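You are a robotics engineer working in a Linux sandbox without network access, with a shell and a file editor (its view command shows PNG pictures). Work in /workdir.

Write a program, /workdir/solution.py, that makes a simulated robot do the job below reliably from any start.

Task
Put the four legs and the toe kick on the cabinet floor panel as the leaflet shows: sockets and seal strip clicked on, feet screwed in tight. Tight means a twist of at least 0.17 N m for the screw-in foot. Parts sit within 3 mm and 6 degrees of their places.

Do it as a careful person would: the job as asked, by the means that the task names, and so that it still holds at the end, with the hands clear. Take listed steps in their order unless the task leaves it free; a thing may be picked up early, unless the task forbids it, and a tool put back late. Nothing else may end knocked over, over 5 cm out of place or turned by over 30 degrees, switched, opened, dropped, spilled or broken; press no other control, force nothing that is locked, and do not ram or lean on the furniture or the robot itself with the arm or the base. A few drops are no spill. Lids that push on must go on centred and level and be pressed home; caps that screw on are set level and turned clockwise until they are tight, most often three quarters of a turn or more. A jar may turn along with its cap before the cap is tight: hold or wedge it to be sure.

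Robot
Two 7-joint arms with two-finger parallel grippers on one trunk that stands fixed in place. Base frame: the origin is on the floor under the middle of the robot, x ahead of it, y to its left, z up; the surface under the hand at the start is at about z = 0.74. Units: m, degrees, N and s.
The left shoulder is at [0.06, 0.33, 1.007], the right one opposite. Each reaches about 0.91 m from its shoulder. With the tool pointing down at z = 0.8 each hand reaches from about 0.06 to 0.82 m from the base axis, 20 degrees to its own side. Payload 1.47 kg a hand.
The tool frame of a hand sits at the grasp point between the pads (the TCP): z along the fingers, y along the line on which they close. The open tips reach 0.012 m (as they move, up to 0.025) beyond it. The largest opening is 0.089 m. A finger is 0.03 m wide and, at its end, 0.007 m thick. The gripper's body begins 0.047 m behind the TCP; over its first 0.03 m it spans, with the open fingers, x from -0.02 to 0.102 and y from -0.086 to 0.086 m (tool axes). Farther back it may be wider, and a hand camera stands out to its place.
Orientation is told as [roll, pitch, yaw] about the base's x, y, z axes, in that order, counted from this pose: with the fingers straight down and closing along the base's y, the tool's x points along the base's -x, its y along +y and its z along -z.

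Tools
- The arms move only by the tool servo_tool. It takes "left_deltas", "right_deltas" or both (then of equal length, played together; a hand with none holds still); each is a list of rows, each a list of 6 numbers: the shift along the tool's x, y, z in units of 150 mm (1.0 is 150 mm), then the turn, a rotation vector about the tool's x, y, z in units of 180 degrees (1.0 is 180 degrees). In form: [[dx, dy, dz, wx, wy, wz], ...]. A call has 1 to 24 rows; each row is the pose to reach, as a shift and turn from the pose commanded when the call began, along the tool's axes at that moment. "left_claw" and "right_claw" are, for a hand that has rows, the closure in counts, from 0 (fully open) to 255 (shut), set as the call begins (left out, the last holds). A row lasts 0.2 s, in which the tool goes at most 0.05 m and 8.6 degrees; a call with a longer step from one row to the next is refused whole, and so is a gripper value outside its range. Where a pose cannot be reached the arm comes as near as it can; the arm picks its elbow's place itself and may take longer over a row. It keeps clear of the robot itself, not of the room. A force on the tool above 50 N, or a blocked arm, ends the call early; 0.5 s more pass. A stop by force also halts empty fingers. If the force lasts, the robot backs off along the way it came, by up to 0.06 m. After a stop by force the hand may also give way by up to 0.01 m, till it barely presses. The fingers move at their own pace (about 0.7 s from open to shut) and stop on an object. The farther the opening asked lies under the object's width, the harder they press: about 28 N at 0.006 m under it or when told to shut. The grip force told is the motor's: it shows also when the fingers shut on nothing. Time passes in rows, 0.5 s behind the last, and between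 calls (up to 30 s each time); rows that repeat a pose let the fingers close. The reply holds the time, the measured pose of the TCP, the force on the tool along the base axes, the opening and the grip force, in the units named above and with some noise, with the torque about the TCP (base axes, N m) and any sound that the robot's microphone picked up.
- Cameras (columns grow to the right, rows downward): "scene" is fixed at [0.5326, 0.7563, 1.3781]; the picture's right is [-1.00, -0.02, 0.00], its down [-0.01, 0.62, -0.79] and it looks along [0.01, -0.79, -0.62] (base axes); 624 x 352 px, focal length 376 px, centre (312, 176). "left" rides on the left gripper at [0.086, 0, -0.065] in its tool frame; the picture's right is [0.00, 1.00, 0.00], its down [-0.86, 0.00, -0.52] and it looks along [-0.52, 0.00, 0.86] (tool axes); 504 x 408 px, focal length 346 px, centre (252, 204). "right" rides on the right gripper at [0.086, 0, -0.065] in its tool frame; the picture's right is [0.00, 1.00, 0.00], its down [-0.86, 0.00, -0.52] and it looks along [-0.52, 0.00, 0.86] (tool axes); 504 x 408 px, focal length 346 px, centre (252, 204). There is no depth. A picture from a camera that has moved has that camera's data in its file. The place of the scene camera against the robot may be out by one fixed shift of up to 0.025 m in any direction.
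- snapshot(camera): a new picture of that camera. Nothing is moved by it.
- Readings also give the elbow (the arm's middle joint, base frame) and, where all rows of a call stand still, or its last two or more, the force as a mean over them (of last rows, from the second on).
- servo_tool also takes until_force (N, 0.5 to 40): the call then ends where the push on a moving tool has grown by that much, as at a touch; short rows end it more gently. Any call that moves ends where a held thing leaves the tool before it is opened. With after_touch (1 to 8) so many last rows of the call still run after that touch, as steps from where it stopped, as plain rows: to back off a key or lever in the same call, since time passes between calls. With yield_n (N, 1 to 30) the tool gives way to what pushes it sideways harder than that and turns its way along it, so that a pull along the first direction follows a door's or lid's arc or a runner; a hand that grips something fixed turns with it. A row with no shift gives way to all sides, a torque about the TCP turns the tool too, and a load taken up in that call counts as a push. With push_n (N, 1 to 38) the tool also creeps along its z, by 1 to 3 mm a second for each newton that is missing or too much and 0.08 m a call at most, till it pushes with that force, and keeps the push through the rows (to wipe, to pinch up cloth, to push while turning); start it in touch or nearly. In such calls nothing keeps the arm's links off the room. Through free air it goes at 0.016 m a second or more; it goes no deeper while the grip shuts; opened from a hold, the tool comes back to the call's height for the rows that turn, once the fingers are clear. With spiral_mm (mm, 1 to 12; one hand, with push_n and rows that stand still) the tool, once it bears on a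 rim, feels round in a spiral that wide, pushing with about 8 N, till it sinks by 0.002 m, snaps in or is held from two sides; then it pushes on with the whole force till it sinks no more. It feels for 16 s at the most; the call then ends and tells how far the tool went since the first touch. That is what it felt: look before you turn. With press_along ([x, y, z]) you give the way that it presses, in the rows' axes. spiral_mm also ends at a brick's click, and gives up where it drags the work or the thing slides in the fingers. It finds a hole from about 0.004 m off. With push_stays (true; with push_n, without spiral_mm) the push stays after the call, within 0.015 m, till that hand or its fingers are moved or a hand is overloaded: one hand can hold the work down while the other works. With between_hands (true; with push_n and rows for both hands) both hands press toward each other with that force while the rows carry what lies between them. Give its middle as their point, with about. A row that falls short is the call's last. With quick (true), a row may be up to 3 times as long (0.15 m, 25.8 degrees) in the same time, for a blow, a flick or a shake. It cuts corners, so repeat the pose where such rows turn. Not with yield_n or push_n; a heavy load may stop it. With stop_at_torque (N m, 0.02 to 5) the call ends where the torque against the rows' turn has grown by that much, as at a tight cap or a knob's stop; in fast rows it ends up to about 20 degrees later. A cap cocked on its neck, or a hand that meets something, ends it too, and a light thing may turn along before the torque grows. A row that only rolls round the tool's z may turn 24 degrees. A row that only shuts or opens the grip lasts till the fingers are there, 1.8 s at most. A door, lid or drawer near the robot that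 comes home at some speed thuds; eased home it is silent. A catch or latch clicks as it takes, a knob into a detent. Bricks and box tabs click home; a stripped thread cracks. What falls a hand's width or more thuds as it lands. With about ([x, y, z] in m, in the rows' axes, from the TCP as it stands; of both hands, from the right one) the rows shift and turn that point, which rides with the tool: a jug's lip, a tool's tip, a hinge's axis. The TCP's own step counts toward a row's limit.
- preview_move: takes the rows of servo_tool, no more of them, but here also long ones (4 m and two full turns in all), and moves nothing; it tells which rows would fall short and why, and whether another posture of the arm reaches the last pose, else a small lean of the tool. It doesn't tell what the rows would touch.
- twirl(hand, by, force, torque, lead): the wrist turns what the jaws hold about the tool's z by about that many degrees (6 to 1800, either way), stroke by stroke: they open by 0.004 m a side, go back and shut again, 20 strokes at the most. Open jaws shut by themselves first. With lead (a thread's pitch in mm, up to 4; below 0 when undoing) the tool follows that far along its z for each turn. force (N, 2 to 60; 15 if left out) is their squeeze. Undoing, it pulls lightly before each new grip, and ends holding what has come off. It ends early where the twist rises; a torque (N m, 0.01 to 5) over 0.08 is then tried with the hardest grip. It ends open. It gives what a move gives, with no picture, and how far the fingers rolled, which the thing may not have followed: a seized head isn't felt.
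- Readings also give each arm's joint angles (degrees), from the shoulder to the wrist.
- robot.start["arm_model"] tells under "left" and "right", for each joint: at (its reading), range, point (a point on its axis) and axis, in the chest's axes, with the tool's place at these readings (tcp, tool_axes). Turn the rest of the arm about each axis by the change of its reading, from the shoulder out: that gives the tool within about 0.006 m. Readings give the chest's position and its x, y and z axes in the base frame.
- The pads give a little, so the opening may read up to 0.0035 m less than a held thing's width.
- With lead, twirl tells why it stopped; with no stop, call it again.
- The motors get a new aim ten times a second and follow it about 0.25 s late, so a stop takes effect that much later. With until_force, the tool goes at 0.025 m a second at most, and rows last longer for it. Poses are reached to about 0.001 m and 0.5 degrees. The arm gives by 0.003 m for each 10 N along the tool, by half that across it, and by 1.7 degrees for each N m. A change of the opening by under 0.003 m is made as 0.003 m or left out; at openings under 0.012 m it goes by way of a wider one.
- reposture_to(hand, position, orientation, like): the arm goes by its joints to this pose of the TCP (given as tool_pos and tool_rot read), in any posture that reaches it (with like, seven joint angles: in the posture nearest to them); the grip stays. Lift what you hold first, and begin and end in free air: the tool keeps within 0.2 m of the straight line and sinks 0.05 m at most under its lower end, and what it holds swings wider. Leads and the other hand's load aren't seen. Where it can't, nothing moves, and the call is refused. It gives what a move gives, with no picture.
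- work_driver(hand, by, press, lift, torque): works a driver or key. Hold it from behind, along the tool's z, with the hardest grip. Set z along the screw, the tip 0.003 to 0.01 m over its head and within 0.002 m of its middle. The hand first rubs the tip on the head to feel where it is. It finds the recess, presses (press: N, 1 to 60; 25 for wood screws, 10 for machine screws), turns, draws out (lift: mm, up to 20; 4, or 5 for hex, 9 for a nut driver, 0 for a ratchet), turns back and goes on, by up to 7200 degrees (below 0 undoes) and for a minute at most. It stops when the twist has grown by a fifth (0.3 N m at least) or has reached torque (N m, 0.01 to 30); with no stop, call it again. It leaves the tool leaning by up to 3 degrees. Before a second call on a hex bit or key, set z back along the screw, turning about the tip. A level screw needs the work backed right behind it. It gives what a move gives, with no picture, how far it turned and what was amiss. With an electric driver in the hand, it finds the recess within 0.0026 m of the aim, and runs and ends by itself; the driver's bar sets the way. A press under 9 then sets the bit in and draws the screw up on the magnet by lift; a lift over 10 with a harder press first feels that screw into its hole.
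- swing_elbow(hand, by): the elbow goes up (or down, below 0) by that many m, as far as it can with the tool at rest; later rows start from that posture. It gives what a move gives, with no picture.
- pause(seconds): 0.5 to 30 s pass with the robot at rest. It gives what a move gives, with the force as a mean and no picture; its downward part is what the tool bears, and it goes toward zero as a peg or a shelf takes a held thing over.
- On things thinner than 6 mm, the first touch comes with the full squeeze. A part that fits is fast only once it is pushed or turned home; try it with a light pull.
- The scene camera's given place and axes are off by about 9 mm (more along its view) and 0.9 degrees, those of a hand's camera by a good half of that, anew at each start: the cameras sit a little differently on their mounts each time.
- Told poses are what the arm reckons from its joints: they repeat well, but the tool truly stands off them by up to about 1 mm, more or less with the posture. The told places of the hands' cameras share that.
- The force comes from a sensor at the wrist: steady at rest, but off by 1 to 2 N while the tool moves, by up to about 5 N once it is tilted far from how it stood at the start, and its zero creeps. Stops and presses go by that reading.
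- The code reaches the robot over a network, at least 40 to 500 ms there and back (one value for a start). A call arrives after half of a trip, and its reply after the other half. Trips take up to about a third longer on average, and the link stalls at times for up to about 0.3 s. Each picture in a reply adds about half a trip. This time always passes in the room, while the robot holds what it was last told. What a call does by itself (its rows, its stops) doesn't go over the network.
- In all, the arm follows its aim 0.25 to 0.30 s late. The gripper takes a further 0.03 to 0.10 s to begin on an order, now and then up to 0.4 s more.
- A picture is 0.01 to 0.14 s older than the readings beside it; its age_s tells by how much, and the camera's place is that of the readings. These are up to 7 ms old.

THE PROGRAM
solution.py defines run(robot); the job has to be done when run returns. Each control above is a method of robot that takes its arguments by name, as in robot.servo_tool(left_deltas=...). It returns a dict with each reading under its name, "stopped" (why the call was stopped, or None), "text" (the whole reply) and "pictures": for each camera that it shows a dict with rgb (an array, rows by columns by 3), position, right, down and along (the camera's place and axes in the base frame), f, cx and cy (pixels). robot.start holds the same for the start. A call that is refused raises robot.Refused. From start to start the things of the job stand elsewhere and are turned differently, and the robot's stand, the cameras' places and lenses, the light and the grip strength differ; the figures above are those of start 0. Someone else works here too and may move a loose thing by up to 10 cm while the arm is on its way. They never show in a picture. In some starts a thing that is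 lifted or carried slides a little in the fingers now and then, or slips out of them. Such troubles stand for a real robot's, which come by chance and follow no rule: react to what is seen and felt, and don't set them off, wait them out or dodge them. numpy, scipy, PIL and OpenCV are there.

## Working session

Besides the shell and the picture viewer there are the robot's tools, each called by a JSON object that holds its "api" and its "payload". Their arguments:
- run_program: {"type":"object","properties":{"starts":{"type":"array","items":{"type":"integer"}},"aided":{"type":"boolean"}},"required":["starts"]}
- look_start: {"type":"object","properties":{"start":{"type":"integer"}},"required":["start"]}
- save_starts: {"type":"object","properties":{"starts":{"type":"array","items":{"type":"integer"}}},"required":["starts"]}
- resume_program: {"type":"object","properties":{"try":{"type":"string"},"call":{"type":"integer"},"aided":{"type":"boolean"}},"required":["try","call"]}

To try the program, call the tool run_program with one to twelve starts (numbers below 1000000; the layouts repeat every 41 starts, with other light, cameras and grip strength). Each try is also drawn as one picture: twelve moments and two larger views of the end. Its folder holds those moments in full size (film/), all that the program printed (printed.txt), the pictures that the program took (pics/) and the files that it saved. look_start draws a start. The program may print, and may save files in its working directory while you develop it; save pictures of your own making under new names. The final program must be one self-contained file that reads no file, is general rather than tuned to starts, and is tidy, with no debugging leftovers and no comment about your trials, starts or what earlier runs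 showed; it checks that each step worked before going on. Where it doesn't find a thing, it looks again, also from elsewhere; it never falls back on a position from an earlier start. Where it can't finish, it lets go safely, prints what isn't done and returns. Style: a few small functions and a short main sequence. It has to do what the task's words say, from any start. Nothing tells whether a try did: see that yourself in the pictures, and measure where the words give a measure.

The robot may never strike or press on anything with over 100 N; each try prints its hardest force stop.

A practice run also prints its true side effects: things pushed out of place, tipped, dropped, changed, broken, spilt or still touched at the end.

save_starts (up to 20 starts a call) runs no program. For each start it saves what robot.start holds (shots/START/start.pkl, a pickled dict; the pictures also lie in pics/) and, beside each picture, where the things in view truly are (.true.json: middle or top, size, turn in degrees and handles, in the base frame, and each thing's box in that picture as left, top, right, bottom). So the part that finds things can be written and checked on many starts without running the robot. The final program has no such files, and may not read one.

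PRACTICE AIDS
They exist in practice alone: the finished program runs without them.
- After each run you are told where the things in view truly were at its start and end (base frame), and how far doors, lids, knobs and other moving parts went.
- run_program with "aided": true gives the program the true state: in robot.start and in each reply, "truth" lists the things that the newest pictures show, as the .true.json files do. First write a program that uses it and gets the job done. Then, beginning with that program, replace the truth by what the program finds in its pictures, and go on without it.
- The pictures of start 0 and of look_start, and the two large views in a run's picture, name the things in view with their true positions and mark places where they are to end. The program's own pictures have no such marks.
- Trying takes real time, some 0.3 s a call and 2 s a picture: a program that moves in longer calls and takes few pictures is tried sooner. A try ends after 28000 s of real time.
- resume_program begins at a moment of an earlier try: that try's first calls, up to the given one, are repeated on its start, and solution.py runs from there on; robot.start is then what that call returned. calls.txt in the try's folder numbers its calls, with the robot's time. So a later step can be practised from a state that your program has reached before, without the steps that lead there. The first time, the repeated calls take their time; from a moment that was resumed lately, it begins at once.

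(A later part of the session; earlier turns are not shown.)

{"api": "run_program", "payload": {"starts": [0,3,5,6,7,9,11,14,17,18,20,21]}}

```text
start 0: the program ran to its end; ended at 874 s after 458 calls; force stops 0; side effects: lg foot1 is still touched; picture: runs/022_start0/film.png
truly, at the start (base frame, m): cabinet floor panel middle [0.589, -0.009, 0.749], turned -92.0 degrees; leg tube middle [0.458, -0.227, 0.782], turned -90.0 degrees; leg tube middle [0.536, -0.227, 0.782], turned -90.0 degrees; leg tube middle [0.614, -0.227, 0.782], turned -90.0 degrees; leg tube middle [0.692, -0.227, 0.782], turned -90.0 degrees; toe kick clip middle [0.663, 0.303, 0.768], turned -94.0 degrees; toe kick clip middle [0.657, 0.214, 0.768], turned -94.0 degrees; toe kick middle [0.58, 0.387, 0.796], turned 176.0 degrees; leg socket middle [0.463, 0.318, 0.766], turned -94.0 degrees; screw-in foot middle [0.458, -0.307, 0.768], turned -90.0 degrees; leg socket middle [0.456, 0.228, 0.766], turned -94.0 degrees; screw-in foot middle [0.536, -0.307, 0.768], turned -90.0 degrees; leg socket middle [0.554, 0.311, 0.766], turned -94.0 degrees; screw-in foot middle [0.614, -0.307, 0.768], turned -90.0 degrees; leg socket middle [0.548, 0.221, 0.766], turned -94.0 degrees; screw-in foot middle [0.692, -0.307, 0.768], turned -90.0 degrees
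truly, at the end (base frame, m): cabinet floor panel middle [0.589, -0.008, 0.749], turned -92.0 degrees; leg tube middle [0.692, 0.094, 0.8], turned 88.0 degrees; leg tube middle [0.531, -0.111, 0.8], turned -92.0 degrees; leg tube middle [0.686, -0.117, 0.8], turned -92.0 degrees; leg tube middle [0.538, 0.098, 0.8], turned 88.0 degrees; toe kick clip middle [0.532, 0.098, 0.79], turned -93.0 degrees; toe kick clip middle [0.524, -0.111, 0.791], turned -92.0 degrees; toe kick middle [0.58, 0.387, 0.796], turned 176.0 degrees; leg socket middle [0.531, -0.111, 0.765], turned -92.0 degrees; screw-in foot middle [0.3, -0.479, 1.015], turned -141.0 degrees; leg socket middle [0.686, -0.117, 0.765], turned 88.0 degrees; screw-in foot middle [0.536, -0.307, 0.768], turned -90.0 degrees; leg socket middle [0.538, 0.098, 0.764], turned 88.0 degrees; screw-in foot middle [0.614, -0.307, 0.768], turned -90.0 degrees; leg socket middle [0.693, 0.094, 0.765], turned -92.0 degrees; screw-in foot middle [0.692, -0.307, 0.768], turned -90.0 degrees
Trying again: the foot slipped out of the fingers.
Trying again: reposture_to was refused: it found no way there; nothing moved.
Trying again: servo_tool was refused: row 1 steps farther than a row can; nothing moved.
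Trying again: servo_tool was refused: row 1 steps farther than a row can; nothing moved.
Trying again: servo_tool was refused: row 1 steps farther than a row can; nothing moved.
Giving up: servo_tool was refused: row 1 steps farther than a row can; nothing moved.
Not done: 4 x foot.
Not done: 1 x toe kick.
Not done: 1 x seal strip.

start 3: the program ran to its end; ended at 1318 s after 745 calls; force stops 0; side effects: none; picture: runs/022_start3/film.png
truly, at the start (base frame, m): cabinet floor panel middle [0.422, -0.003, 0.749], turned -93.0 degrees; leg tube middle [0.304, -0.238, 0.782], turned -89.0 degrees; leg tube middle [0.382, -0.237, 0.782], turned -89.0 degrees; leg tube middle [0.46, -0.235, 0.782], turned -89.0 degrees; leg tube middle [0.538, -0.233, 0.782], turned -89.0 degrees; toe kick clip middle [0.488, 0.33, 0.768], turned -90.0 degrees; toe kick clip middle [0.489, 0.24, 0.768], turned -90.0 degrees; toe kick middle [0.398, 0.407, 0.796], turned -180.0 degrees; leg socket middle [0.287, 0.329, 0.766], turned -90.0 degrees; screw-in foot middle [0.306, -0.318, 0.768], turned -89.0 degrees; leg socket middle [0.288, 0.239, 0.766], turned -90.0 degrees; screw-in foot middle [0.384, -0.316, 0.768], turned -89.0 degrees; leg socket middle [0.379, 0.329, 0.766], turned -90.0 degrees; screw-in foot middle [0.462, -0.315, 0.768], turned -89.0 degrees; leg socket middle [0.38, 0.239, 0.766], turned -90.0 degrees; screw-in foot middle [0.54, -0.313, 0.768], turned -89.0 degrees
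truly, at the end (base frame, m): cabinet floor panel middle [0.421, -0.003, 0.749], turned -93.0 degrees; leg tube middle [0.371, 0.104, 0.8], turned 87.0 degrees; leg tube middle [0.361, -0.106, 0.8], turned -93.0 degrees; leg tube middle [0.526, 0.097, 0.8], turned -94.0 degrees; toe kick clip middle [0.356, -0.105, 0.79], turned -94.0 degrees; toe kick clip middle [0.365, 0.105, 0.79], turned -94.0 degrees; toe kick middle [0.328, 0.002, 0.806], turned -92.0 degrees; screw-in foot middle [0.361, -0.106, 0.836], turned 51.0 degrees; leg socket middle [0.371, 0.105, 0.764], turned 87.0 degrees; leg socket middle [0.361, -0.105, 0.764], turned 87.0 degrees; screw-in foot middle [0.371, 0.104, 0.836], turned 173.0 degrees; seal strip middle [0.323, 0.003, 0.853], turned 88.0 degrees; socket board middle [0.399, 0.319, 0.75], turned -90.0 degrees; leg board middle [0.423, -0.314, 0.758], turned -89.0 degrees
All parts are in their places.

start 5: the program ran to its end; ended at 1584 s after 779 calls; force stops 0; side effects: none; picture: runs/022_start5/film.png
truly, at the start (base frame, m): cabinet floor panel middle [0.582, 0.004, 0.749], turned -89.0 degrees; leg tube middle [0.537, -0.214, 0.782], turned -91.0 degrees; leg tube middle [0.615, -0.215, 0.782], turned -91.0 degrees; leg tube middle [0.693, -0.217, 0.782], turned -91.0 degrees; toe kick clip middle [0.66, 0.306, 0.768], turned -90.0 degrees; toe kick clip middle [0.661, 0.216, 0.768], turned -90.0 degrees; toe kick middle [0.571, 0.382, 0.796], turned -180.0 degrees; leg socket middle [0.459, 0.304, 0.766], turned -90.0 degrees; screw-in foot middle [0.457, -0.293, 0.768], turned -91.0 degrees; leg socket middle [0.46, 0.214, 0.766], turned -90.0 degrees; screw-in foot middle [0.535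, -0.294, 0.768], turned -91.0 degrees; leg socket middle [0.551, 0.305, 0.766], turned -90.0 degrees; screw-in foot middle [0.613, -0.295, 0.768], turned -91.0 degrees; leg socket middle [0.552, 0.215, 0.766], turned -90.0 degrees; screw-in foot middle [0.691, -0.296, 0.768], turned -91.0 degrees; seal strip middle [0.573, -0.378, 0.774], turned -1.0 degrees
truly, at the end (base frame, m): cabinet floor panel middle [0.583, 0.004, 0.749], turned -90.0 degrees; leg tube middle [0.683, -0.1, 0.8], turned -91.0 degrees; leg tube middle [0.682, 0.11, 0.8], turned -1.0 degrees; leg tube middle [0.526, 0.109, 0.8], turned -90.0 degrees; leg tube middle [0.528, -0.101, 0.8], turned -91.0 degrees; toe kick clip middle [0.523, -0.101, 0.79], turned -90.0 degrees; toe kick clip middle [0.52, 0.109, 0.79], turned -90.0 degrees; toe kick middle [0.489, 0.003, 0.806], turned -89.0 degrees; leg socket middle [0.682, 0.11, 0.764], turned 90.0 degrees; screw-in foot middle [0.682, 0.11, 0.836], turned 172.0 degrees; leg socket middle [0.683, -0.1, 0.764], turned -90.0 degrees; screw-in foot middle [0.526, 0.109, 0.836], turned 174.0 degrees; leg socket middle [0.528, -0.101, 0.764], turned -90.0 degrees; screw-in foot middle [0.528, -0.101, 0.836], turned 85.0 degrees; leg socket middle [0.527, 0.109, 0.764], turned -90.0 degrees; screw-in foot middle [0.683, -0.1, 0.836], turned 82.0 degrees
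Trying again: the socket slipped out of the fingers.
All parts are in their places.

start 6: the program ran to its end; ended at 2199 s after 1181 calls; force stops 0; side effects: none; picture: runs/022_start6/film.png
truly, at the start (base frame, m): cabinet floor panel middle [0.62, 0.0, 0.749], turned -90.0 degrees; leg tube middle [0.513, -0.218, 0.782], turned -92.0 degrees; leg tube middle [0.591, -0.221, 0.782], turned -92.0 degrees; leg tube middle [0.669, -0.224, 0.782], turned -92.0 degrees; leg tube middle [0.747, -0.227, 0.782], turned -92.0 degrees; toe kick clip middle [0.705, 0.33, 0.768], turned -83.0 degrees; toe kick clip middle [0.717, 0.24, 0.768], turned -83.0 degrees; toe kick middle [0.608, 0.395, 0.796], turned -173.0 degrees; leg socket middle [0.506, 0.305, 0.766], turned -83.0 degrees; screw-in foot middle [0.51, -0.298, 0.768], turned -92.0 degrees; leg socket middle [0.517, 0.215, 0.766], turned -83.0 degrees; screw-in foot middle [0.588, -0.301, 0.768], turned -92.0 degrees; leg socket middle [0.597, 0.316, 0.766], turned -83.0 degrees; screw-in foot middle [0.666, -0.304, 0.768], turned -92.0 degrees; leg socket middle [0.609, 0.227, 0.766], turned -83.0 degrees; screw-in foot middle [0.744, -0.307, 0.768], turned -92.0 degrees
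truly, at the end (base frame, m): cabinet floor panel middle [0.62, 0.0, 0.749], turned -90.0 degrees; leg tube middle [0.72, 0.105, 0.8], turned 0.0 degrees; leg tube middle [0.174, 0.114, 0.063], turned -165.0 degrees; leg tube middle [0.72, -0.105, 0.8], turned -179.0 degrees; leg tube middle [0.565, -0.105, 0.8], turned 91.0 degrees; toe kick clip middle [0.705, 0.33, 0.768], turned -83.0 degrees; toe kick clip middle [0.717, 0.24, 0.768], turned -83.0 degrees; toe kick middle [0.608, 0.395, 0.796], turned -173.0 degrees; leg socket middle [0.565, 0.105, 0.765], turned 90.0 degrees; screw-in foot middle [0.51, -0.298, 0.768], turned -92.0 degrees; leg socket middle [0.72, -0.105, 0.764], turned -90.0 degrees; screw-in foot middle [0.588, -0.301, 0.768], turned -92.0 degrees; leg socket middle [0.565, -0.105, 0.764], turned -90.0 degrees; screw-in foot middle [0.666, -0.304, 0.768], turned -92.0 degrees; leg socket middle [0.72, 0.105, 0.764], turned -90.0 degrees; screw-in foot middle [0.744, -0.307, 0.768], turned -92.0 degrees
Trying again: the tube does not go in.
Trying again: the tube slipped out of the fingers.
Trying again: no tube is found that can be taken.
Trying again: no tube is found that can be taken.
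Trying again: no tube is found that can be taken.
Trying again: no tube is found that can be taken.
Trying again: no tube is found that can be taken.
Giving up: no tube is found that can be taken.
Not done: 1 x tube.
Not done: 2 x clip.
Not done: 4 x foot.
Not done: 1 x toe kick.
Not done: 1 x seal strip.

start 7: the program ran to its end; ended at 1446 s after 839 calls; force stops 0; side effects: none; picture: runs/022_start7/film.png
truly, at the start (base frame, m): cabinet floor panel middle [0.636, 0.005, 0.749], turned -90.0 degrees; leg tube middle [0.507, -0.246, 0.782], turned -90.0 degrees; leg tube middle [0.585, -0.246, 0.782], turned -90.0 degrees; leg tube middle [0.663, -0.245, 0.782], turned -90.0 degrees; leg tube middle [0.741, -0.244, 0.782], turned -90.0 degrees; toe kick clip middle [0.71, 0.338, 0.768], turned -91.0 degrees; toe kick clip middle [0.707, 0.248, 0.768], turned -91.0 degrees; toe kick middle [0.623, 0.417, 0.796], turned 179.0 degrees; leg socket middle [0.509, 0.343, 0.766], turned -91.0 degrees; screw-in foot middle [0.507, -0.326, 0.768], turned -90.0 degrees; leg socket middle [0.507, 0.253, 0.766], turned -91.0 degrees; screw-in foot middle [0.585, -0.326, 0.768], turned -90.0 degrees; leg socket middle [0.601, 0.34, 0.766], turned -91.0 degrees; screw-in foot middle [0.663, -0.325, 0.768], turned -90.0 degrees; leg socket middle [0.599, 0.25, 0.766], turned -91.0 degrees; screw-in foot middle [0.741, -0.324, 0.768], turned -90.0 degrees
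truly, at the end (base frame, m): cabinet floor panel middle [0.636, 0.005, 0.749], turned -90.0 degrees; leg tube middle [0.737, 0.11, 0.8], turned -1.0 degrees; leg tube middle [0.736, -0.1, 0.8], turned -1.0 degrees; leg tube middle [0.582, 0.111, 0.8], turned 89.0 degrees; leg tube middle [0.581, -0.099, 0.8], turned -91.0 degrees; toe kick clip middle [0.576, 0.111, 0.79], turned -91.0 degrees; toe kick clip middle [0.575, -0.099, 0.79], turned -91.0 degrees; toe kick middle [0.543, 0.007, 0.806], turned -90.0 degrees; leg socket middle [0.582, 0.111, 0.765], turned 90.0 degrees; screw-in foot middle [0.737, 0.11, 0.836], turned 141.0 degrees; leg socket middle [0.736, -0.1, 0.764], turned -90.0 degrees; screw-in foot middle [0.581, -0.099, 0.836], turned 53.0 degrees; leg socket middle [0.581, -0.099, 0.764], turned -90.0 degrees; screw-in foot middle [0.582, 0.111, 0.836], turned 173.0 degrees; leg socket middle [0.737, 0.11, 0.764], turned -90.0 degrees; screw-in foot middle [0.736, -0.1, 0.836], turned 142.0 degrees
All parts are in their places.

start 9: the program ran to its end; ended at 1670 s after 855 calls; force stops 0; side effects: none; picture: runs/022_start9/film.png
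truly, at the start (base frame, m): cabinet floor panel middle [0.583, 0.038, 0.749], turned -91.0 degrees; leg tube middle [0.457, -0.198, 0.782], turned -87.0 degrees; leg tube middle [0.535, -0.194, 0.782], turned -87.0 degrees; leg tube middle [0.612, -0.191, 0.782], turned -87.0 degrees; leg tube middle [0.69, -0.187, 0.782], turned -87.0 degrees; toe kick clip middle [0.647, 0.378, 0.768], turned -93.0 degrees; toe kick clip middle [0.642, 0.288, 0.768], turned -93.0 degrees; toe kick middle [0.562, 0.46, 0.796], turned 177.0 degrees; leg socket middle [0.446, 0.389, 0.766], turned -93.0 degrees; screw-in foot middle [0.461, -0.278, 0.768], turned -87.0 degrees; leg socket middle [0.441, 0.299, 0.766], turned -93.0 degrees; screw-in foot middle [0.539, -0.274, 0.768], turned -87.0 degrees; leg socket middle [0.538, 0.384, 0.766], turned -93.0 degrees; screw-in foot middle [0.616, -0.27, 0.768], turned -87.0 degrees; leg socket middle [0.533, 0.294, 0.766], turned -93.0 degrees; screw-in foot middle [0.694, -0.267, 0.768], turned -87.0 degrees
truly, at the end (base frame, m): cabinet floor panel middle [0.584, 0.038, 0.749], turned -91.0 degrees; leg tube middle [0.682, -0.068, 0.8], turned -92.0 degrees; leg tube middle [0.685, 0.142, 0.8], turned -1.0 degrees; leg tube middle [0.53, 0.143, 0.8], turned 89.0 degrees; leg tube middle [0.528, -0.067, 0.8], turned -91.0 degrees; toe kick clip middle [0.522, -0.067, 0.79], turned -89.0 degrees; toe kick clip middle [0.525, 0.143, 0.79], turned -89.0 degrees; toe kick middle [0.491, 0.037, 0.806], turned -91.0 degrees; leg socket middle [0.527, -0.066, 0.764], turned -91.0 degrees; screw-in foot middle [0.685, 0.142, 0.836], turned -127.0 degrees; leg socket middle [0.682, -0.068, 0.764], turned -91.0 degrees; screw-in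 foot middle [0.528, -0.067, 0.836], turned 53.0 degrees; leg socket middle [0.685, 0.142, 0.765], turned 89.0 degrees; screw-in foot middle [0.682, -0.068, 0.836], turned 82.0 degrees; leg socket middle [0.53, 0.144, 0.765], turned -91.0 degrees; screw-in foot middle [0.53, 0.143, 0.836], turned -98.0 degrees
Trying again: the fingers shut to 0.000 m on the clip.
All parts are in their places.

start 11: the program ran to its end; ended at 1371 s after 793 calls; force stops 0; side effects: none; picture: runs/022_start11/film.png
truly, at the start (base frame, m): cabinet floor panel middle [0.615, 0.007, 0.749], turned -91.0 degrees; leg tube middle [0.508, -0.227, 0.782], turned -90.0 degrees; leg tube middle [0.586, -0.227, 0.782], turned -90.0 degrees; leg tube middle [0.664, -0.227, 0.782], turned -90.0 degrees; leg tube middle [0.742, -0.227, 0.782], turned -90.0 degrees; toe kick clip middle [0.696, 0.336, 0.768], turned -88.0 degrees; toe kick clip middle [0.699, 0.246, 0.768], turned -88.0 degrees; toe kick middle [0.605, 0.41, 0.796], turned -178.0 degrees; leg socket middle [0.496, 0.33, 0.766], turned -88.0 degrees; screw-in foot middle [0.508, -0.307, 0.768], turned -90.0 degrees; leg socket middle [0.499, 0.24, 0.766], turned -88.0 degrees; screw-in foot middle [0.586, -0.307, 0.768], turned -90.0 degrees; leg socket middle [0.588, 0.333, 0.766], turned -88.0 degrees; screw-in foot middle [0.664, -0.307, 0.768], turned -90.0 degrees; leg socket middle [0.59, 0.243, 0.766], turned -88.0 degrees; screw-in foot middle [0.742, -0.307, 0.768], turned -90.0 degrees
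truly, at the end (base frame, m): cabinet floor panel middle [0.615, 0.007, 0.749], turned -91.0 degrees; leg tube middle [0.558, -0.097, 0.8], turned -92.0 degrees; leg tube middle [0.562, 0.112, 0.8], turned -91.0 degrees; toe kick clip middle [0.552, -0.097, 0.79], turned -92.0 degrees; toe kick clip middle [0.556, 0.113, 0.79], turned -92.0 degrees; toe kick middle [0.522, 0.009, 0.806], turned -91.0 degrees; leg socket middle [0.558, -0.097, 0.765], turned -91.0 degrees; screw-in foot middle [0.562, 0.112, 0.836], turned -99.0 degrees; leg socket middle [0.562, 0.113, 0.765], turned 89.0 degrees; screw-in foot middle [0.558, -0.097, 0.836], turned 75.0 degrees
All parts are in their places.

start 14: the program ran to its end; ended at 1586 s after 789 calls; force stops 0; side effects: none; picture: runs/022_start14/film.png
truly, at the start (base frame, m): cabinet floor panel middle [0.548, 0.048, 0.749], turned -89.0 degrees; leg tube middle [0.458, -0.177, 0.782], turned -90.0 degrees; leg tube middle [0.536, -0.177, 0.782], turned -90.0 degrees; leg tube middle [0.614, -0.177, 0.782], turned -90.0 degrees; leg tube middle [0.692, -0.177, 0.782], turned -90.0 degrees; toe kick clip middle [0.663, 0.363, 0.768], turned -89.0 degrees; toe kick clip middle [0.665, 0.273, 0.768], turned -89.0 degrees; toe kick middle [0.572, 0.438, 0.796], turned -179.0 degrees; leg socket middle [0.393, 0.374, 0.757], turned -90.0 degrees; screw-in foot middle [0.458, -0.257, 0.768], turned -90.0 degrees; leg socket middle [0.465, 0.268, 0.766], turned -89.0 degrees; screw-in foot middle [0.536, -0.257, 0.768], turned -90.0 degrees; leg socket middle [0.554, 0.36, 0.766], turned -89.0 degrees; screw-in foot middle [0.614, -0.257, 0.768], turned -90.0 degrees; leg socket middle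 [0.557, 0.27, 0.766], turned -89.0 degrees; screw-in foot middle [0.692, -0.257, 0.768], turned -90.0 degrees
truly, at the end (base frame, m): cabinet floor panel middle [0.548, 0.048, 0.749], turned -89.0 degrees; leg tube middle [0.65, -0.055, 0.8], turned 90.0 degrees; leg tube middle [0.646, 0.155, 0.8], turned 0.0 degrees; leg tube middle [0.491, 0.152, 0.8], turned -90.0 degrees; leg tube middle [0.495, -0.058, 0.8], turned 90.0 degrees; toe kick clip middle [0.489, -0.058, 0.79], turned -90.0 degrees; toe kick clip middle [0.485, 0.152, 0.79], turned -90.0 degrees; toe kick middle [0.455, 0.047, 0.806], turned -89.0 degrees; leg socket middle [0.65, -0.055, 0.764], turned -89.0 degrees; screw-in foot middle [0.646, 0.155, 0.836], turned 173.0 degrees; leg socket middle [0.491, 0.152, 0.764], turned -89.0 degrees; screw-in foot middle [0.65, -0.055, 0.836], turned 147.0 degrees; leg socket middle [0.646, 0.155, 0.764], turned 91.0 degrees; screw-in foot middle [0.495, -0.058, 0.836], turned 85.0 degrees; leg socket middle [0.495, -0.058, 0.764], turned 91.0 degrees; screw-in foot middle [0.491, 0.152, 0.836], turned 174.0 degrees
All parts are in their places.

start 17: the program ran to its end; ended at 1486 s after 789 calls; force stops 0; side effects: none; picture: runs/022_start17/film.png
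truly, at the start (base frame, m): cabinet floor panel middle [0.46, 0.049, 0.749], turned -94.0 degrees; leg tube middle [0.364, -0.186, 0.782], turned -93.0 degrees; leg tube middle [0.442, -0.19, 0.782], turned -93.0 degrees; leg tube middle [0.52, -0.194, 0.782], turned -93.0 degrees; leg tube middle [0.598, -0.198, 0.782], turned -93.0 degrees; toe kick clip middle [0.571, 0.368, 0.768], turned -96.0 degrees; toe kick clip middle [0.562, 0.278, 0.768], turned -96.0 degrees; toe kick middle [0.49, 0.454, 0.796], turned 174.0 degrees; leg socket middle [0.371, 0.389, 0.766], turned -96.0 degrees; screw-in foot middle [0.36, -0.266, 0.768], turned -93.0 degrees; leg socket middle [0.362, 0.299, 0.766], turned -96.0 degrees; screw-in foot middle [0.438, -0.27, 0.768], turned -93.0 degrees; leg socket middle [0.463, 0.379, 0.766], turned -96.0 degrees; screw-in foot middle [0.516, -0.274, 0.768], turned -93.0 degrees; leg socket middle [0.453, 0.29, 0.766], turned -96.0 degrees; screw-in foot middle [0.594, -0.278, 0.768], turned -93.0 degrees
truly, at the end (base frame, m): cabinet floor panel middle [0.46, 0.049, 0.749], turned -94.0 degrees; leg tube middle [0.412, 0.158, 0.8], turned 86.0 degrees; leg tube middle [0.398, -0.052, 0.8], turned -95.0 degrees; leg tube middle [0.566, 0.147, 0.8], turned -5.0 degrees; leg tube middle [0.553, -0.062, 0.8], turned -95.0 degrees; toe kick clip middle [0.391, -0.052, 0.79], turned -94.0 degrees; toe kick clip middle [0.405, 0.158, 0.79], turned -94.0 degrees; toe kick middle [0.366, 0.055, 0.806], turned -94.0 degrees; leg socket middle [0.553, -0.062, 0.765], turned -94.0 degrees; screw-in foot middle [0.412, 0.158, 0.836], turned 170.0 degrees; leg socket middle [0.412, 0.158, 0.764], turned -94.0 degrees; screw-in foot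 middle [0.566, 0.147, 0.836], turned 170.0 degrees; leg socket middle [0.566, 0.147, 0.764], turned 86.0 degrees; screw-in foot middle [0.553, -0.062, 0.836], turned 79.0 degrees; leg socket middle [0.398, -0.052, 0.764], turned 86.0 degrees; screw-in foot middle [0.398, -0.052, 0.836], turned 78.0 degrees
All parts are in their places.

start 18: the program ran to its end; ended at 1305 s after 747 calls; force stops 0; side effects: none; picture: runs/022_start18/film.png
truly, at the start (base frame, m): cabinet floor panel middle [0.507, -0.007, 0.749], turned -90.0 degrees; leg tube middle [0.408, -0.227, 0.782], turned -90.0 degrees; leg tube middle [0.486, -0.227, 0.782], turned -90.0 degrees; leg tube middle [0.564, -0.227, 0.782], turned -90.0 degrees; leg tube middle [0.642, -0.227, 0.782], turned -90.0 degrees; toe kick clip middle [0.616, 0.338, 0.768], turned -90.0 degrees; toe kick clip middle [0.616, 0.248, 0.768], turned -90.0 degrees; toe kick middle [0.528, 0.416, 0.796], turned 180.0 degrees; leg socket middle [0.415, 0.339, 0.766], turned -90.0 degrees; screw-in foot middle [0.408, -0.307, 0.768], turned -90.0 degrees; leg socket middle [0.415, 0.249, 0.766], turned -90.0 degrees; screw-in foot middle [0.486, -0.307, 0.768], turned -90.0 degrees; leg socket middle [0.507, 0.339, 0.766], turned -90.0 degrees; screw-in foot middle [0.564, -0.307, 0.768], turned -90.0 degrees; leg socket middle [0.507, 0.249, 0.766], turned -90.0 degrees; screw-in foot middle [0.642, -0.307, 0.768], turned -90.0 degrees
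truly, at the end (base frame, m): cabinet floor panel middle [0.508, -0.006, 0.749], turned -90.0 degrees; leg tube middle [0.609, 0.098, 0.8], turned 88.0 degrees; leg tube middle [0.607, -0.112, 0.8], turned 178.0 degrees; leg tube middle [0.454, 0.099, 0.8], turned -92.0 degrees; leg tube middle [0.452, -0.111, 0.8], turned 90.0 degrees; toe kick clip middle [0.448, 0.099, 0.79], turned -88.0 degrees; toe kick clip middle [0.446, -0.111, 0.79], turned -88.0 degrees; toe kick middle [0.415, -0.007, 0.806], turned -90.0 degrees; leg socket middle [0.452, -0.111, 0.765], turned -90.0 degrees; screw-in foot middle [0.607, -0.112, 0.836], turned 82.0 degrees; leg socket middle [0.607, -0.112, 0.764], turned 90.0 degrees; screw-in foot middle [0.454, 0.099, 0.836], turned 172.0 degrees; leg socket middle [0.609, 0.098, 0.765], turned 90.0 degrees; screw-in foot middle [0.609, 0.098, 0.836], turned 143.0 degrees; leg socket middle [0.454, 0.099, 0.765], turned -90.0 degrees; screw-in foot middle [0.452, -0.111, 0.836], turned -98.0 degrees
All parts are in their places.

start 20: the program ran to its end; ended at 1325 s after 751 calls; force stops 0; side effects: none; picture: runs/022_start20/film.png
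truly, at the start (base frame, m): cabinet floor panel middle [0.389, 0.006, 0.749], turned 90.0 degrees; leg tube middle [0.313, -0.232, 0.782], turned -95.0 degrees; leg tube middle [0.391, -0.238, 0.782], turned -95.0 degrees; leg tube middle [0.468, -0.245, 0.782], turned -95.0 degrees; leg tube middle [0.546, -0.251, 0.782], turned -95.0 degrees; toe kick clip middle [0.53, 0.322, 0.768], turned -88.0 degrees; toe kick clip middle [0.533, 0.232, 0.768], turned -88.0 degrees; toe kick middle [0.439, 0.397, 0.796], turned -178.0 degrees; leg socket middle [0.329, 0.316, 0.766], turned -88.0 degrees; screw-in foot middle [0.306, -0.311, 0.768], turned -95.0 degrees; leg socket middle [0.332, 0.226, 0.766], turned -88.0 degrees; screw-in foot middle [0.384, -0.318, 0.768], turned -95.0 degrees; leg socket middle [0.421, 0.319, 0.766], turned -88.0 degrees; screw-in foot middle [0.462, -0.324, 0.768], turned -95.0 degrees; leg socket middle [0.424, 0.229, 0.766], turned -88.0 degrees; screw-in foot middle [0.539, -0.331, 0.768], turned -95.0 degrees
truly, at the end (base frame, m): cabinet floor panel middle [0.389, 0.006, 0.749], turned 90.0 degrees; leg tube middle [0.444, 0.111, 0.8], turned 90.0 degrees; leg tube middle [0.289, -0.099, 0.8], turned -91.0 degrees; leg tube middle [0.444, -0.099, 0.8], turned -91.0 degrees; leg tube middle [0.289, 0.111, 0.8], turned 89.0 degrees; toe kick clip middle [0.449, 0.111, 0.79], turned 91.0 degrees; toe kick clip middle [0.45, -0.099, 0.79], turned 90.0 degrees; toe kick middle [0.483, 0.007, 0.806], turned 90.0 degrees; leg socket middle [0.444, 0.111, 0.765], turned 90.0 degrees; screw-in foot middle [0.444, 0.112, 0.836], turned 80.0 degrees; leg socket middle [0.289, 0.111, 0.764], turned -90.0 degrees; screw-in foot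 middle [0.289, 0.111, 0.836], turned -9.0 degrees; leg socket middle [0.444, -0.099, 0.764], turned -90.0 degrees; screw-in foot middle [0.289, -0.099, 0.836], turned 81.0 degrees; leg socket middle [0.289, -0.099, 0.764], turned 90.0 degrees; screw-in foot middle [0.444, -0.099, 0.836], turned 80.0 degrees
All parts are in their places.

start 21: the program ran to its end; ended at 1328 s after 672 calls; force stops 0; side effects: none; picture: runs/022_start21/film.png
truly, at the start (base frame, m): cabinet floor panel middle [0.62, 0.0, 0.749], turned -90.0 degrees; leg tube middle [0.511, -0.214, 0.782], turned -93.0 degrees; leg tube middle [0.589, -0.219, 0.782], turned -93.0 degrees; leg tube middle [0.667, -0.224, 0.782], turned -93.0 degrees; leg tube middle [0.744, -0.228, 0.782], turned -93.0 degrees; toe kick clip middle [0.716, 0.32, 0.768], turned -97.0 degrees; toe kick clip middle [0.705, 0.231, 0.768], turned -97.0 degrees; toe kick middle [0.637, 0.407, 0.796], turned 173.0 degrees; leg socket middle [0.516, 0.344, 0.766], turned -97.0 degrees; screw-in foot middle [0.506, -0.294, 0.768], turned -93.0 degrees; leg socket middle [0.505, 0.255, 0.766], turned -97.0 degrees; screw-in foot middle [0.584, -0.299, 0.768], turned -93.0 degrees; leg socket middle [0.608, 0.333, 0.766], turned -97.0 degrees; screw-in foot middle [0.662, -0.303, 0.768], turned -93.0 degrees; leg socket middle [0.597, 0.244, 0.766], turned -97.0 degrees; screw-in foot middle [0.74, -0.308, 0.768], turned -93.0 degrees
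truly, at the end (base frame, m): cabinet floor panel middle [0.621, 0.0, 0.749], turned -90.0 degrees; leg tube middle [0.721, 0.106, 0.8], turned 0.0 degrees; leg tube middle [0.566, -0.105, 0.8], turned -90.0 degrees; leg tube middle [0.565, 0.105, 0.8], turned 0.0 degrees; toe kick clip middle [0.559, 0.104, 0.79], turned -89.0 degrees; toe kick clip middle [0.561, -0.105, 0.79], turned -89.0 degrees; toe kick middle [0.637, 0.407, 0.796], turned 173.0 degrees; leg socket middle [0.565, 0.105, 0.765], turned 90.0 degrees; screw-in foot middle [0.597, 0.019, 0.776], turned 45.0 degrees; leg socket middle [0.721, 0.105, 0.764], turned -90.0 degrees; leg socket middle [0.566, -0.105, 0.765], turned -90.0 degrees
Trying again: the socket slipped out of the fingers.
Trying again: the foot is not seen in its place.
Trying again: the fingers met something on the way down to the foot.
Trying again: the fingers met something on the way down to the foot.
Trying again: the foot is not where it was.
Trying again: the fingers met something on the way down to the foot.
Giving up: the fingers met something on the way down to the foot.
Not done: 4 x foot.
Not done: 1 x toe kick.
Not done: 1 x seal strip.
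```

```bash
cd /workdir; for s in 0 6 21; do echo "== $s"; awk '/^[0-9]/{n=$1} /^#/{print n, $0}' runs/022_start$s/log.txt | grep -E "=====|TROUBLE|MEND|stray|REFUSED|held-wide|-----" | cut -c1-220; done
```

```text
== 0
75 # ===== socket right cost 0.8 [455.0 228.5 784.2 | 0.0 0.0 -93.8] -> [105.0 100.0 24.0 | 0.0 0.0 180.0] lean 0
89 # held-wide 0.59 0.64 [-0.1 -0.1 0.2 | -0.1 0.1 0.1]
112 # ===== socket left cost 0.5 [547.0 221.7 784.4 | 0.0 0.0 -93.7] -> [-105.0 100.0 24.0 | 0.0 0.0 0.0] lean 0
125 # held-wide 0.51 0.57 [0.0 0.0 0.4 | 0.7 0.7 -0.1]
142 # ===== socket left cost 0.2 [553.7 311.6 784.5 | 0.0 0.0 -94.0] -> [-105.0 -55.0 24.0 | 0.0 0.0 180.0] lean 0
172 # ===== socket left cost 0.1 [461.6 318.5 784.4 | 0.0 0.0 -94.1] -> [105.0 -55.0 24.0 | 0.0 0.0 0.0] lean 0
208 # ===== tube left cost 1.0 [457.0 -226.0 818.2 | 0.0 0.0 179.6] -> [-105.0 100.0 79.0 | 0.0 0.0 90.0] lean 0
235 # ===== tube right cost 0.5 [535.3 -226.8 818.7 | 0.0 0.0 179.6] -> [105.0 -55.0 79.0 | 0.0 0.0 -90.0] lean 0
269 # ===== tube right cost 0.1 [691.8 -227.7 818.7 | 0.0 0.0 179.6] -> [-105.0 -55.0 79.0 | 0.0 0.0 90.0] lean 0
299 # ===== tube right cost 0.1 [613.5 -227.3 819.1 | 0.0 0.0 179.6] -> [105.0 100.0 79.0 | 0.0 0.0 -90.0] lean 0
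311 # held-wide 0.35 0.88 [0.6 -0.4 -6.6 | -0.4 0.2 -10.0]
329 # ===== clip left cost 1.2 [661.8 213.6 777.2 | -0.0 0.0 -94.3] -> [105.0 -55.0 40.0 | 0.0 0.0 0.0] lean 0
342 # held-wide 0.59 0.62 [-0.5 -0.4 -0.7 | -0.1 0.2 -0.0]
355 # ===== clip left cost 1.9 [668.5 303.2 777.0 | -0.0 0.0 -94.4] -> [-105.0 -55.0 40.0 | 0.0 0.0 0.0] lean 0
366 # held-wide 0.6 0.6 [0.0 0.0 0.0 | 0.0 0.0 0.0]
379 # ===== foot left cost 2.8 [456.8 -306.1 790.5 | -0.0 -0.0 10.2] -> [-105.0 100.0 117.0 | 0.0 0.0 180.0] lean 14
388 # TROUBLE the foot slipped out of the fingers
419 # stray foot 1.33 [776.8 -15.5 754.9 | 143.9 5.1 75.4] 144
419 # ===== handover foot right cost 3.0 [776.8 -15.5 754.9 | 143.9 5.1 75.4] [-0.0 6.1 -52.9 | 0.0 -21.1 90.0] [-0.0 0.0 -1.2 | 180.0 0.0 180.0]
431 # REFUSED reposture_to it found no way there; nothing moved
439 # REFUSED reposture_to it found no way there; nothing moved
439 # TROUBLE reposture_to was refused: it found no way there; nothing moved
441 # REFUSED servo_tool row 1 steps farther than a row can; nothing moved
441 # TROUBLE servo_tool was refused: row 1 steps farther than a row can; nothing moved
443 # REFUSED servo_tool row 1 steps farther than a row can; nothing moved
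443 # TROUBLE servo_tool was refused: row 1 steps farther than a row can; nothing moved
445 # REFUSED servo_tool row 1 steps farther than a row can; nothing moved
445 # TROUBLE servo_tool was refused: row 1 steps farther than a row can; nothing moved
447 # REFUSED servo_tool row 1 steps farther than a row can; nothing moved
447 # TROUBLE servo_tool was refused: row 1 steps farther than a row can; nothing moved
449 # REFUSED servo_tool row 1 steps farther than a row can; nothing moved
450 # REFUSED reposture_to it found no way there; nothing moved
== 6
75 # ===== socket right cost 1.9 [516.5 214.5 782.8 | 0.0 0.0 -83.0] -> [105.0 100.0 24.0 | 0.0 0.0 0.0] lean 7
108 # ===== socket left cost 1.5 [608.2 225.8 783.2 | 0.0 0.0 -83.1] -> [-105.0 100.0 24.0 | 0.0 0.0 0.0] lean 7
141 # ===== socket left cost 0.1 [505.3 304.1 782.3 | 0.0 0.0 -83.3] -> [-105.0 -55.0 24.0 | 0.0 0.0 180.0] lean 0
170 # ===== socket left cost 0.0 [597.2 315.3 782.4 | 0.0 0.0 -82.9] -> [105.0 -55.0 24.0 | 0.0 0.0 0.0] lean 0
201 # ===== tube left cost 1.9 [514.0 -219.1 818.1 | 0.0 0.0 177.6] -> [-105.0 100.0 79.0 | 0.0 0.0 0.0] lean 7
232 # ===== tube right cost 1.5 [592.2 -222.6 818.7 | 0.0 0.0 177.6] -> [105.0 100.0 79.0 | 0.0 0.0 180.0] lean 7
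245 # held-wide 0.58 0.59 [0.2 0.3 -0.4 | 0.1 0.3 -10.1]
320 # held-wide 0.39 0.74 [-1.0 -2.2 3.2 | 2.1 -3.9 39.9]
542 # TROUBLE the tube does not go in
575 # stray tube 1.5 [591.6 -144.4 773.4 | 92.0 10.0 179.5] 92
575 # ===== handover tube left cost 1.8 [591.6 -144.4 773.4 | 92.0 10.0 179.5] [-4.1 15.4 -46.3 | -180.0 77.0 105.0] [-0.0 -0.0 -7.6 | -180.0 0.0 -165.0]
597 # TROUBLE the tube slipped out of the fingers
628 # stray tube 0.86 [414.0 265.1 755.4 | 89.8 -52.5 -179.1] 90
639 # stray tube 0.68 [461.0 102.2 830.4 | 16.1 -13.3 148.9] 21
650 # stray tube 0.67 [448.7 -263.9 831.5 | 18.8 12.2 1.3] 22
661 # stray tube 0.82 [417.7 333.8 830.1 | 14.7 2.6 -78.7] 15
672 # stray tube 0.89 [421.5 -338.4 766.3 | 99.5 -0.9 -175.3] 100
672 # ===== tube right cost 1.2 [670.3 -226.0 818.8 | 0.0 0.0 -2.3] -> [105.0 100.0 79.0 | 0.0 0.0 0.0] lean 7
701 # ===== tube right cost 1.3 [748.5 -229.1 818.2 | 0.0 0.0 -2.3] -> [105.0 -55.0 79.0 | 0.0 0.0 0.0] lean 7
713 # held-wide 0.55 0.6 [0.8 0.3 0.9 | -0.1 0.3 18.5]
807 # TROUBLE no tube is found that can be taken
839 # stray tube 0.82 [417.7 252.5 762.9 | 91.5 -48.6 -179.5] 91
848 # stray tube 0.59 [453.4 126.3 822.5 | 27.2 -33.7 -146.2] 42
859 # stray tube 0.65 [453.3 -242.2 832.0 | 17.3 -16.8 -178.8] 24
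870 # stray tube 0.83 [428.2 343.6 818.6 | 20.8 -6.3 173.7] 22
881 # stray tube 0.9 [425.0 -392.8 773.6 | 97.2 -10.8 -5.5] 97
881 # TROUBLE no tube is found that can be taken
913 # stray tube 0.83 [415.5 178.2 758.0 | 86.1 -35.1 2.7] 87
922 # stray tube 0.68 [453.2 66.9 826.0 | 36.2 -30.0 42.6] 46
933 # stray tube 0.67 [448.0 -263.3 829.6 | 19.3 12.6 3.1] 23
944 # stray tube 0.81 [416.3 333.4 833.1 | 20.0 2.8 -77.2] 20
955 # stray tube 0.94 [423.7 -386.5 772.4 | 96.9 -6.3 -5.6] 97
955 # TROUBLE no tube is found that can be taken
987 # stray tube 0.85 [412.4 252.0 752.2 | 91.7 -52.1 180.0] 91
996 # stray tube 0.6 [457.5 105.0 833.5 | 13.7 -23.4 -159.0] 27
1007 # stray tube 0.66 [454.9 -242.0 832.6 | 18.4 -18.8 179.5] 26
1018 # stray tube 0.8 [430.2 353.3 828.4 | 15.4 -8.7 -168.0] 18
1029 # stray tube 0.91 [421.4 -336.4 766.2 | 99.1 1.7 -175.0] 99
1029 # TROUBLE no tube is found that can be taken
1061 # stray tube 0.85 [413.9 264.8 755.3 | 89.4 -51.6 -178.4] 90
1070 # stray tube 0.57 [457.5 104.7 832.8 | 14.3 -23.9 -158.9] 28
1081 # stray tube 0.67 [453.5 -242.1 831.6 | 18.6 -17.7 179.3] 25
1092 # stray tube 0.84 [433.4 350.1 830.0 | 23.4 -3.8 172.7] 24
1103 # stray tube 0.89 [427.2 -314.7 777.6 | 95.4 -56.5 177.1] 93
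1103 # TROUBLE no tube is found that can be taken
1135 # stray tube 0.82 [418.9 253.3 765.1 | 92.1 -51.6 179.8] 91
1144 # stray tube 0.58 [455.8 102.5 760.3 | 167.0 -2.4 144.7] 167
1155 # stray tube 0.63 [433.5 -259.0 768.9 | 152.4 -17.9 -119.8] 147
1166 # stray tube 0.81 [403.0 324.4 809.7 | 22.2 4.6 -76.2] 23
1177 # stray tube 0.9 [421.7 -387.9 768.1 | 103.8 -6.4 -9.4] 104
1177 # TROUBLE no tube is found that can be taken
== 21
75 # ===== socket right cost 2.9 [506.6 253.5 781.6 | 0.0 0.0 -96.1] -> [105.0 100.0 24.0 | 0.0 0.0 0.0] lean 14
86 # TROUBLE the socket slipped out of the fingers
117 # ===== socket left cost 4.3 [701.0 -124.5 790.9 | -0.0 0.0 -99.3] -> [-105.0 100.0 24.0 | 0.0 0.0 0.0] lean 28
128 # held-wide 0.53 0.61 [-0.6 -2.2 -0.7 | 6.5 -1.4 -0.3]
149 # ===== socket left cost 4.2 [598.1 243.1 781.5 | 0.0 0.0 -96.1] -> [105.0 100.0 24.0 | 0.0 0.0 0.0] lean 28
187 # MEND socket False [-0.9 -1.2 2.5 | 2.8 -1.8 -0.0]
209 # ===== socket left cost 0.2 [516.6 343.2 781.0 | 0.0 0.0 -96.6] -> [-105.0 -55.0 24.0 | 0.0 0.0 180.0] lean 0
221 # held-wide 0.57 0.57 [-0.0 0.0 -0.0 | -0.0 -0.0 0.0]
240 # ===== socket left cost 0.1 [608.4 332.5 781.5 | 0.0 0.0 -96.0] -> [105.0 -55.0 24.0 | 0.0 0.0 0.0] lean 0
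273 # ===== tube right cost 1.6 [509.7 -214.3 818.9 | 0.0 0.0 177.0] -> [105.0 100.0 79.0 | 0.0 0.0 180.0] lean 7
303 # ===== tube left cost 3.4 [587.8 -218.6 819.3 | 0.0 0.0 177.0] -> [-105.0 100.0 79.0 | 0.0 0.0 0.0] lean 21
316 # held-wide 0.44 0.81 [-3.8 3.4 0.3 | -2.7 -4.6 -10.6]
332 # ===== tube right cost 0.5 [665.8 -222.7 819.5 | 0.0 0.0 177.0] -> [105.0 -55.0 79.0 | 0.0 0.0 -90.0] lean 0
363 # ===== tube right cost 1.1 [743.9 -226.7 819.1 | 0.0 0.0 177.0] -> [-105.0 -55.0 79.0 | 0.0 0.0 0.0] lean 7
389 # ===== clip left cost 1.2 [712.2 230.3 774.7 | 0.0 0.0 -96.5] -> [105.0 -55.0 40.0 | 0.0 0.0 0.0] lean 0
417 # ===== clip left cost 2.0 [722.5 319.5 773.9 | -0.0 -0.0 -96.4] -> [-105.0 -55.0 40.0 | 0.0 0.0 0.0] lean 0
442 # ===== foot left cost 3.4 [505.3 -293.9 790.3 | -0.0 -0.0 9.9] -> [-105.0 100.0 117.0 | 0.0 0.0 180.0] lean 21
453 # held-wide 0.54 0.6 [1.0 -2.6 -2.1 | 15.8 8.7 0.9]
470 # TROUBLE the foot is not seen in its place
501 # stray foot 1.29 [612.1 27.5 782.6 | 67.5 4.7 99.9] 68
501 # ===== handover foot right cost 5.7 [612.1 27.5 782.6 | 67.5 4.7 99.9] [-4.4 16.3 -34.7 | -180.0 -82.3 -75.0] [0.0 -0.0 -1.2 | 180.0 0.0 -75.0]
508 # TROUBLE the fingers met something on the way down to the foot
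539 # stray foot 1.22 [611.2 31.3 783.2 | 67.3 -3.4 108.2] 67
539 # ===== handover foot right cost 5.2 [611.2 31.3 783.2 | 67.3 -3.4 108.2] [0.0 16.8 -34.7 | 180.0 82.3 90.0] [-0.0 -2.6 0.6 | 180.0 -14.0 90.0]
546 # TROUBLE the fingers met something on the way down to the foot
577 # stray foot 1.09 [608.2 30.5 784.9 | 49.2 1.6 101.8] 49
588 # ===== foot right cost 1.9 [609.8 31.2 790.3 | -0.0 -0.0 0.1] -> [105.0 100.0 117.0 | 0.0 0.0 150.0] lean 7
593 # TROUBLE the foot is not where it was
624 # stray foot 1.32 [612.4 34.4 783.4 | 65.6 -5.6 109.4] 66
624 # ===== handover foot right cost 8.7 [612.4 34.4 783.4 | 65.6 -5.6 109.4] [-0.0 16.8 -34.2 | 180.0 80.6 90.0] [-0.0 -2.6 0.6 | 180.0 -14.0 90.0]
630 # TROUBLE the fingers met something on the way down to the foot
661 # stray foot 1.29 [617.1 20.5 781.9 | 67.5 -0.2 96.7] 68
661 # ===== handover foot right cost 7.7 [617.1 20.5 781.9 | 67.5 -0.2 96.7] [-0.0 16.8 -34.8 | -180.0 -82.5 -90.0] [-0.0 -0.0 -1.2 | 180.0 0.0 -90.0]
668 # TROUBLE the fingers met something on the way down to the foot
```

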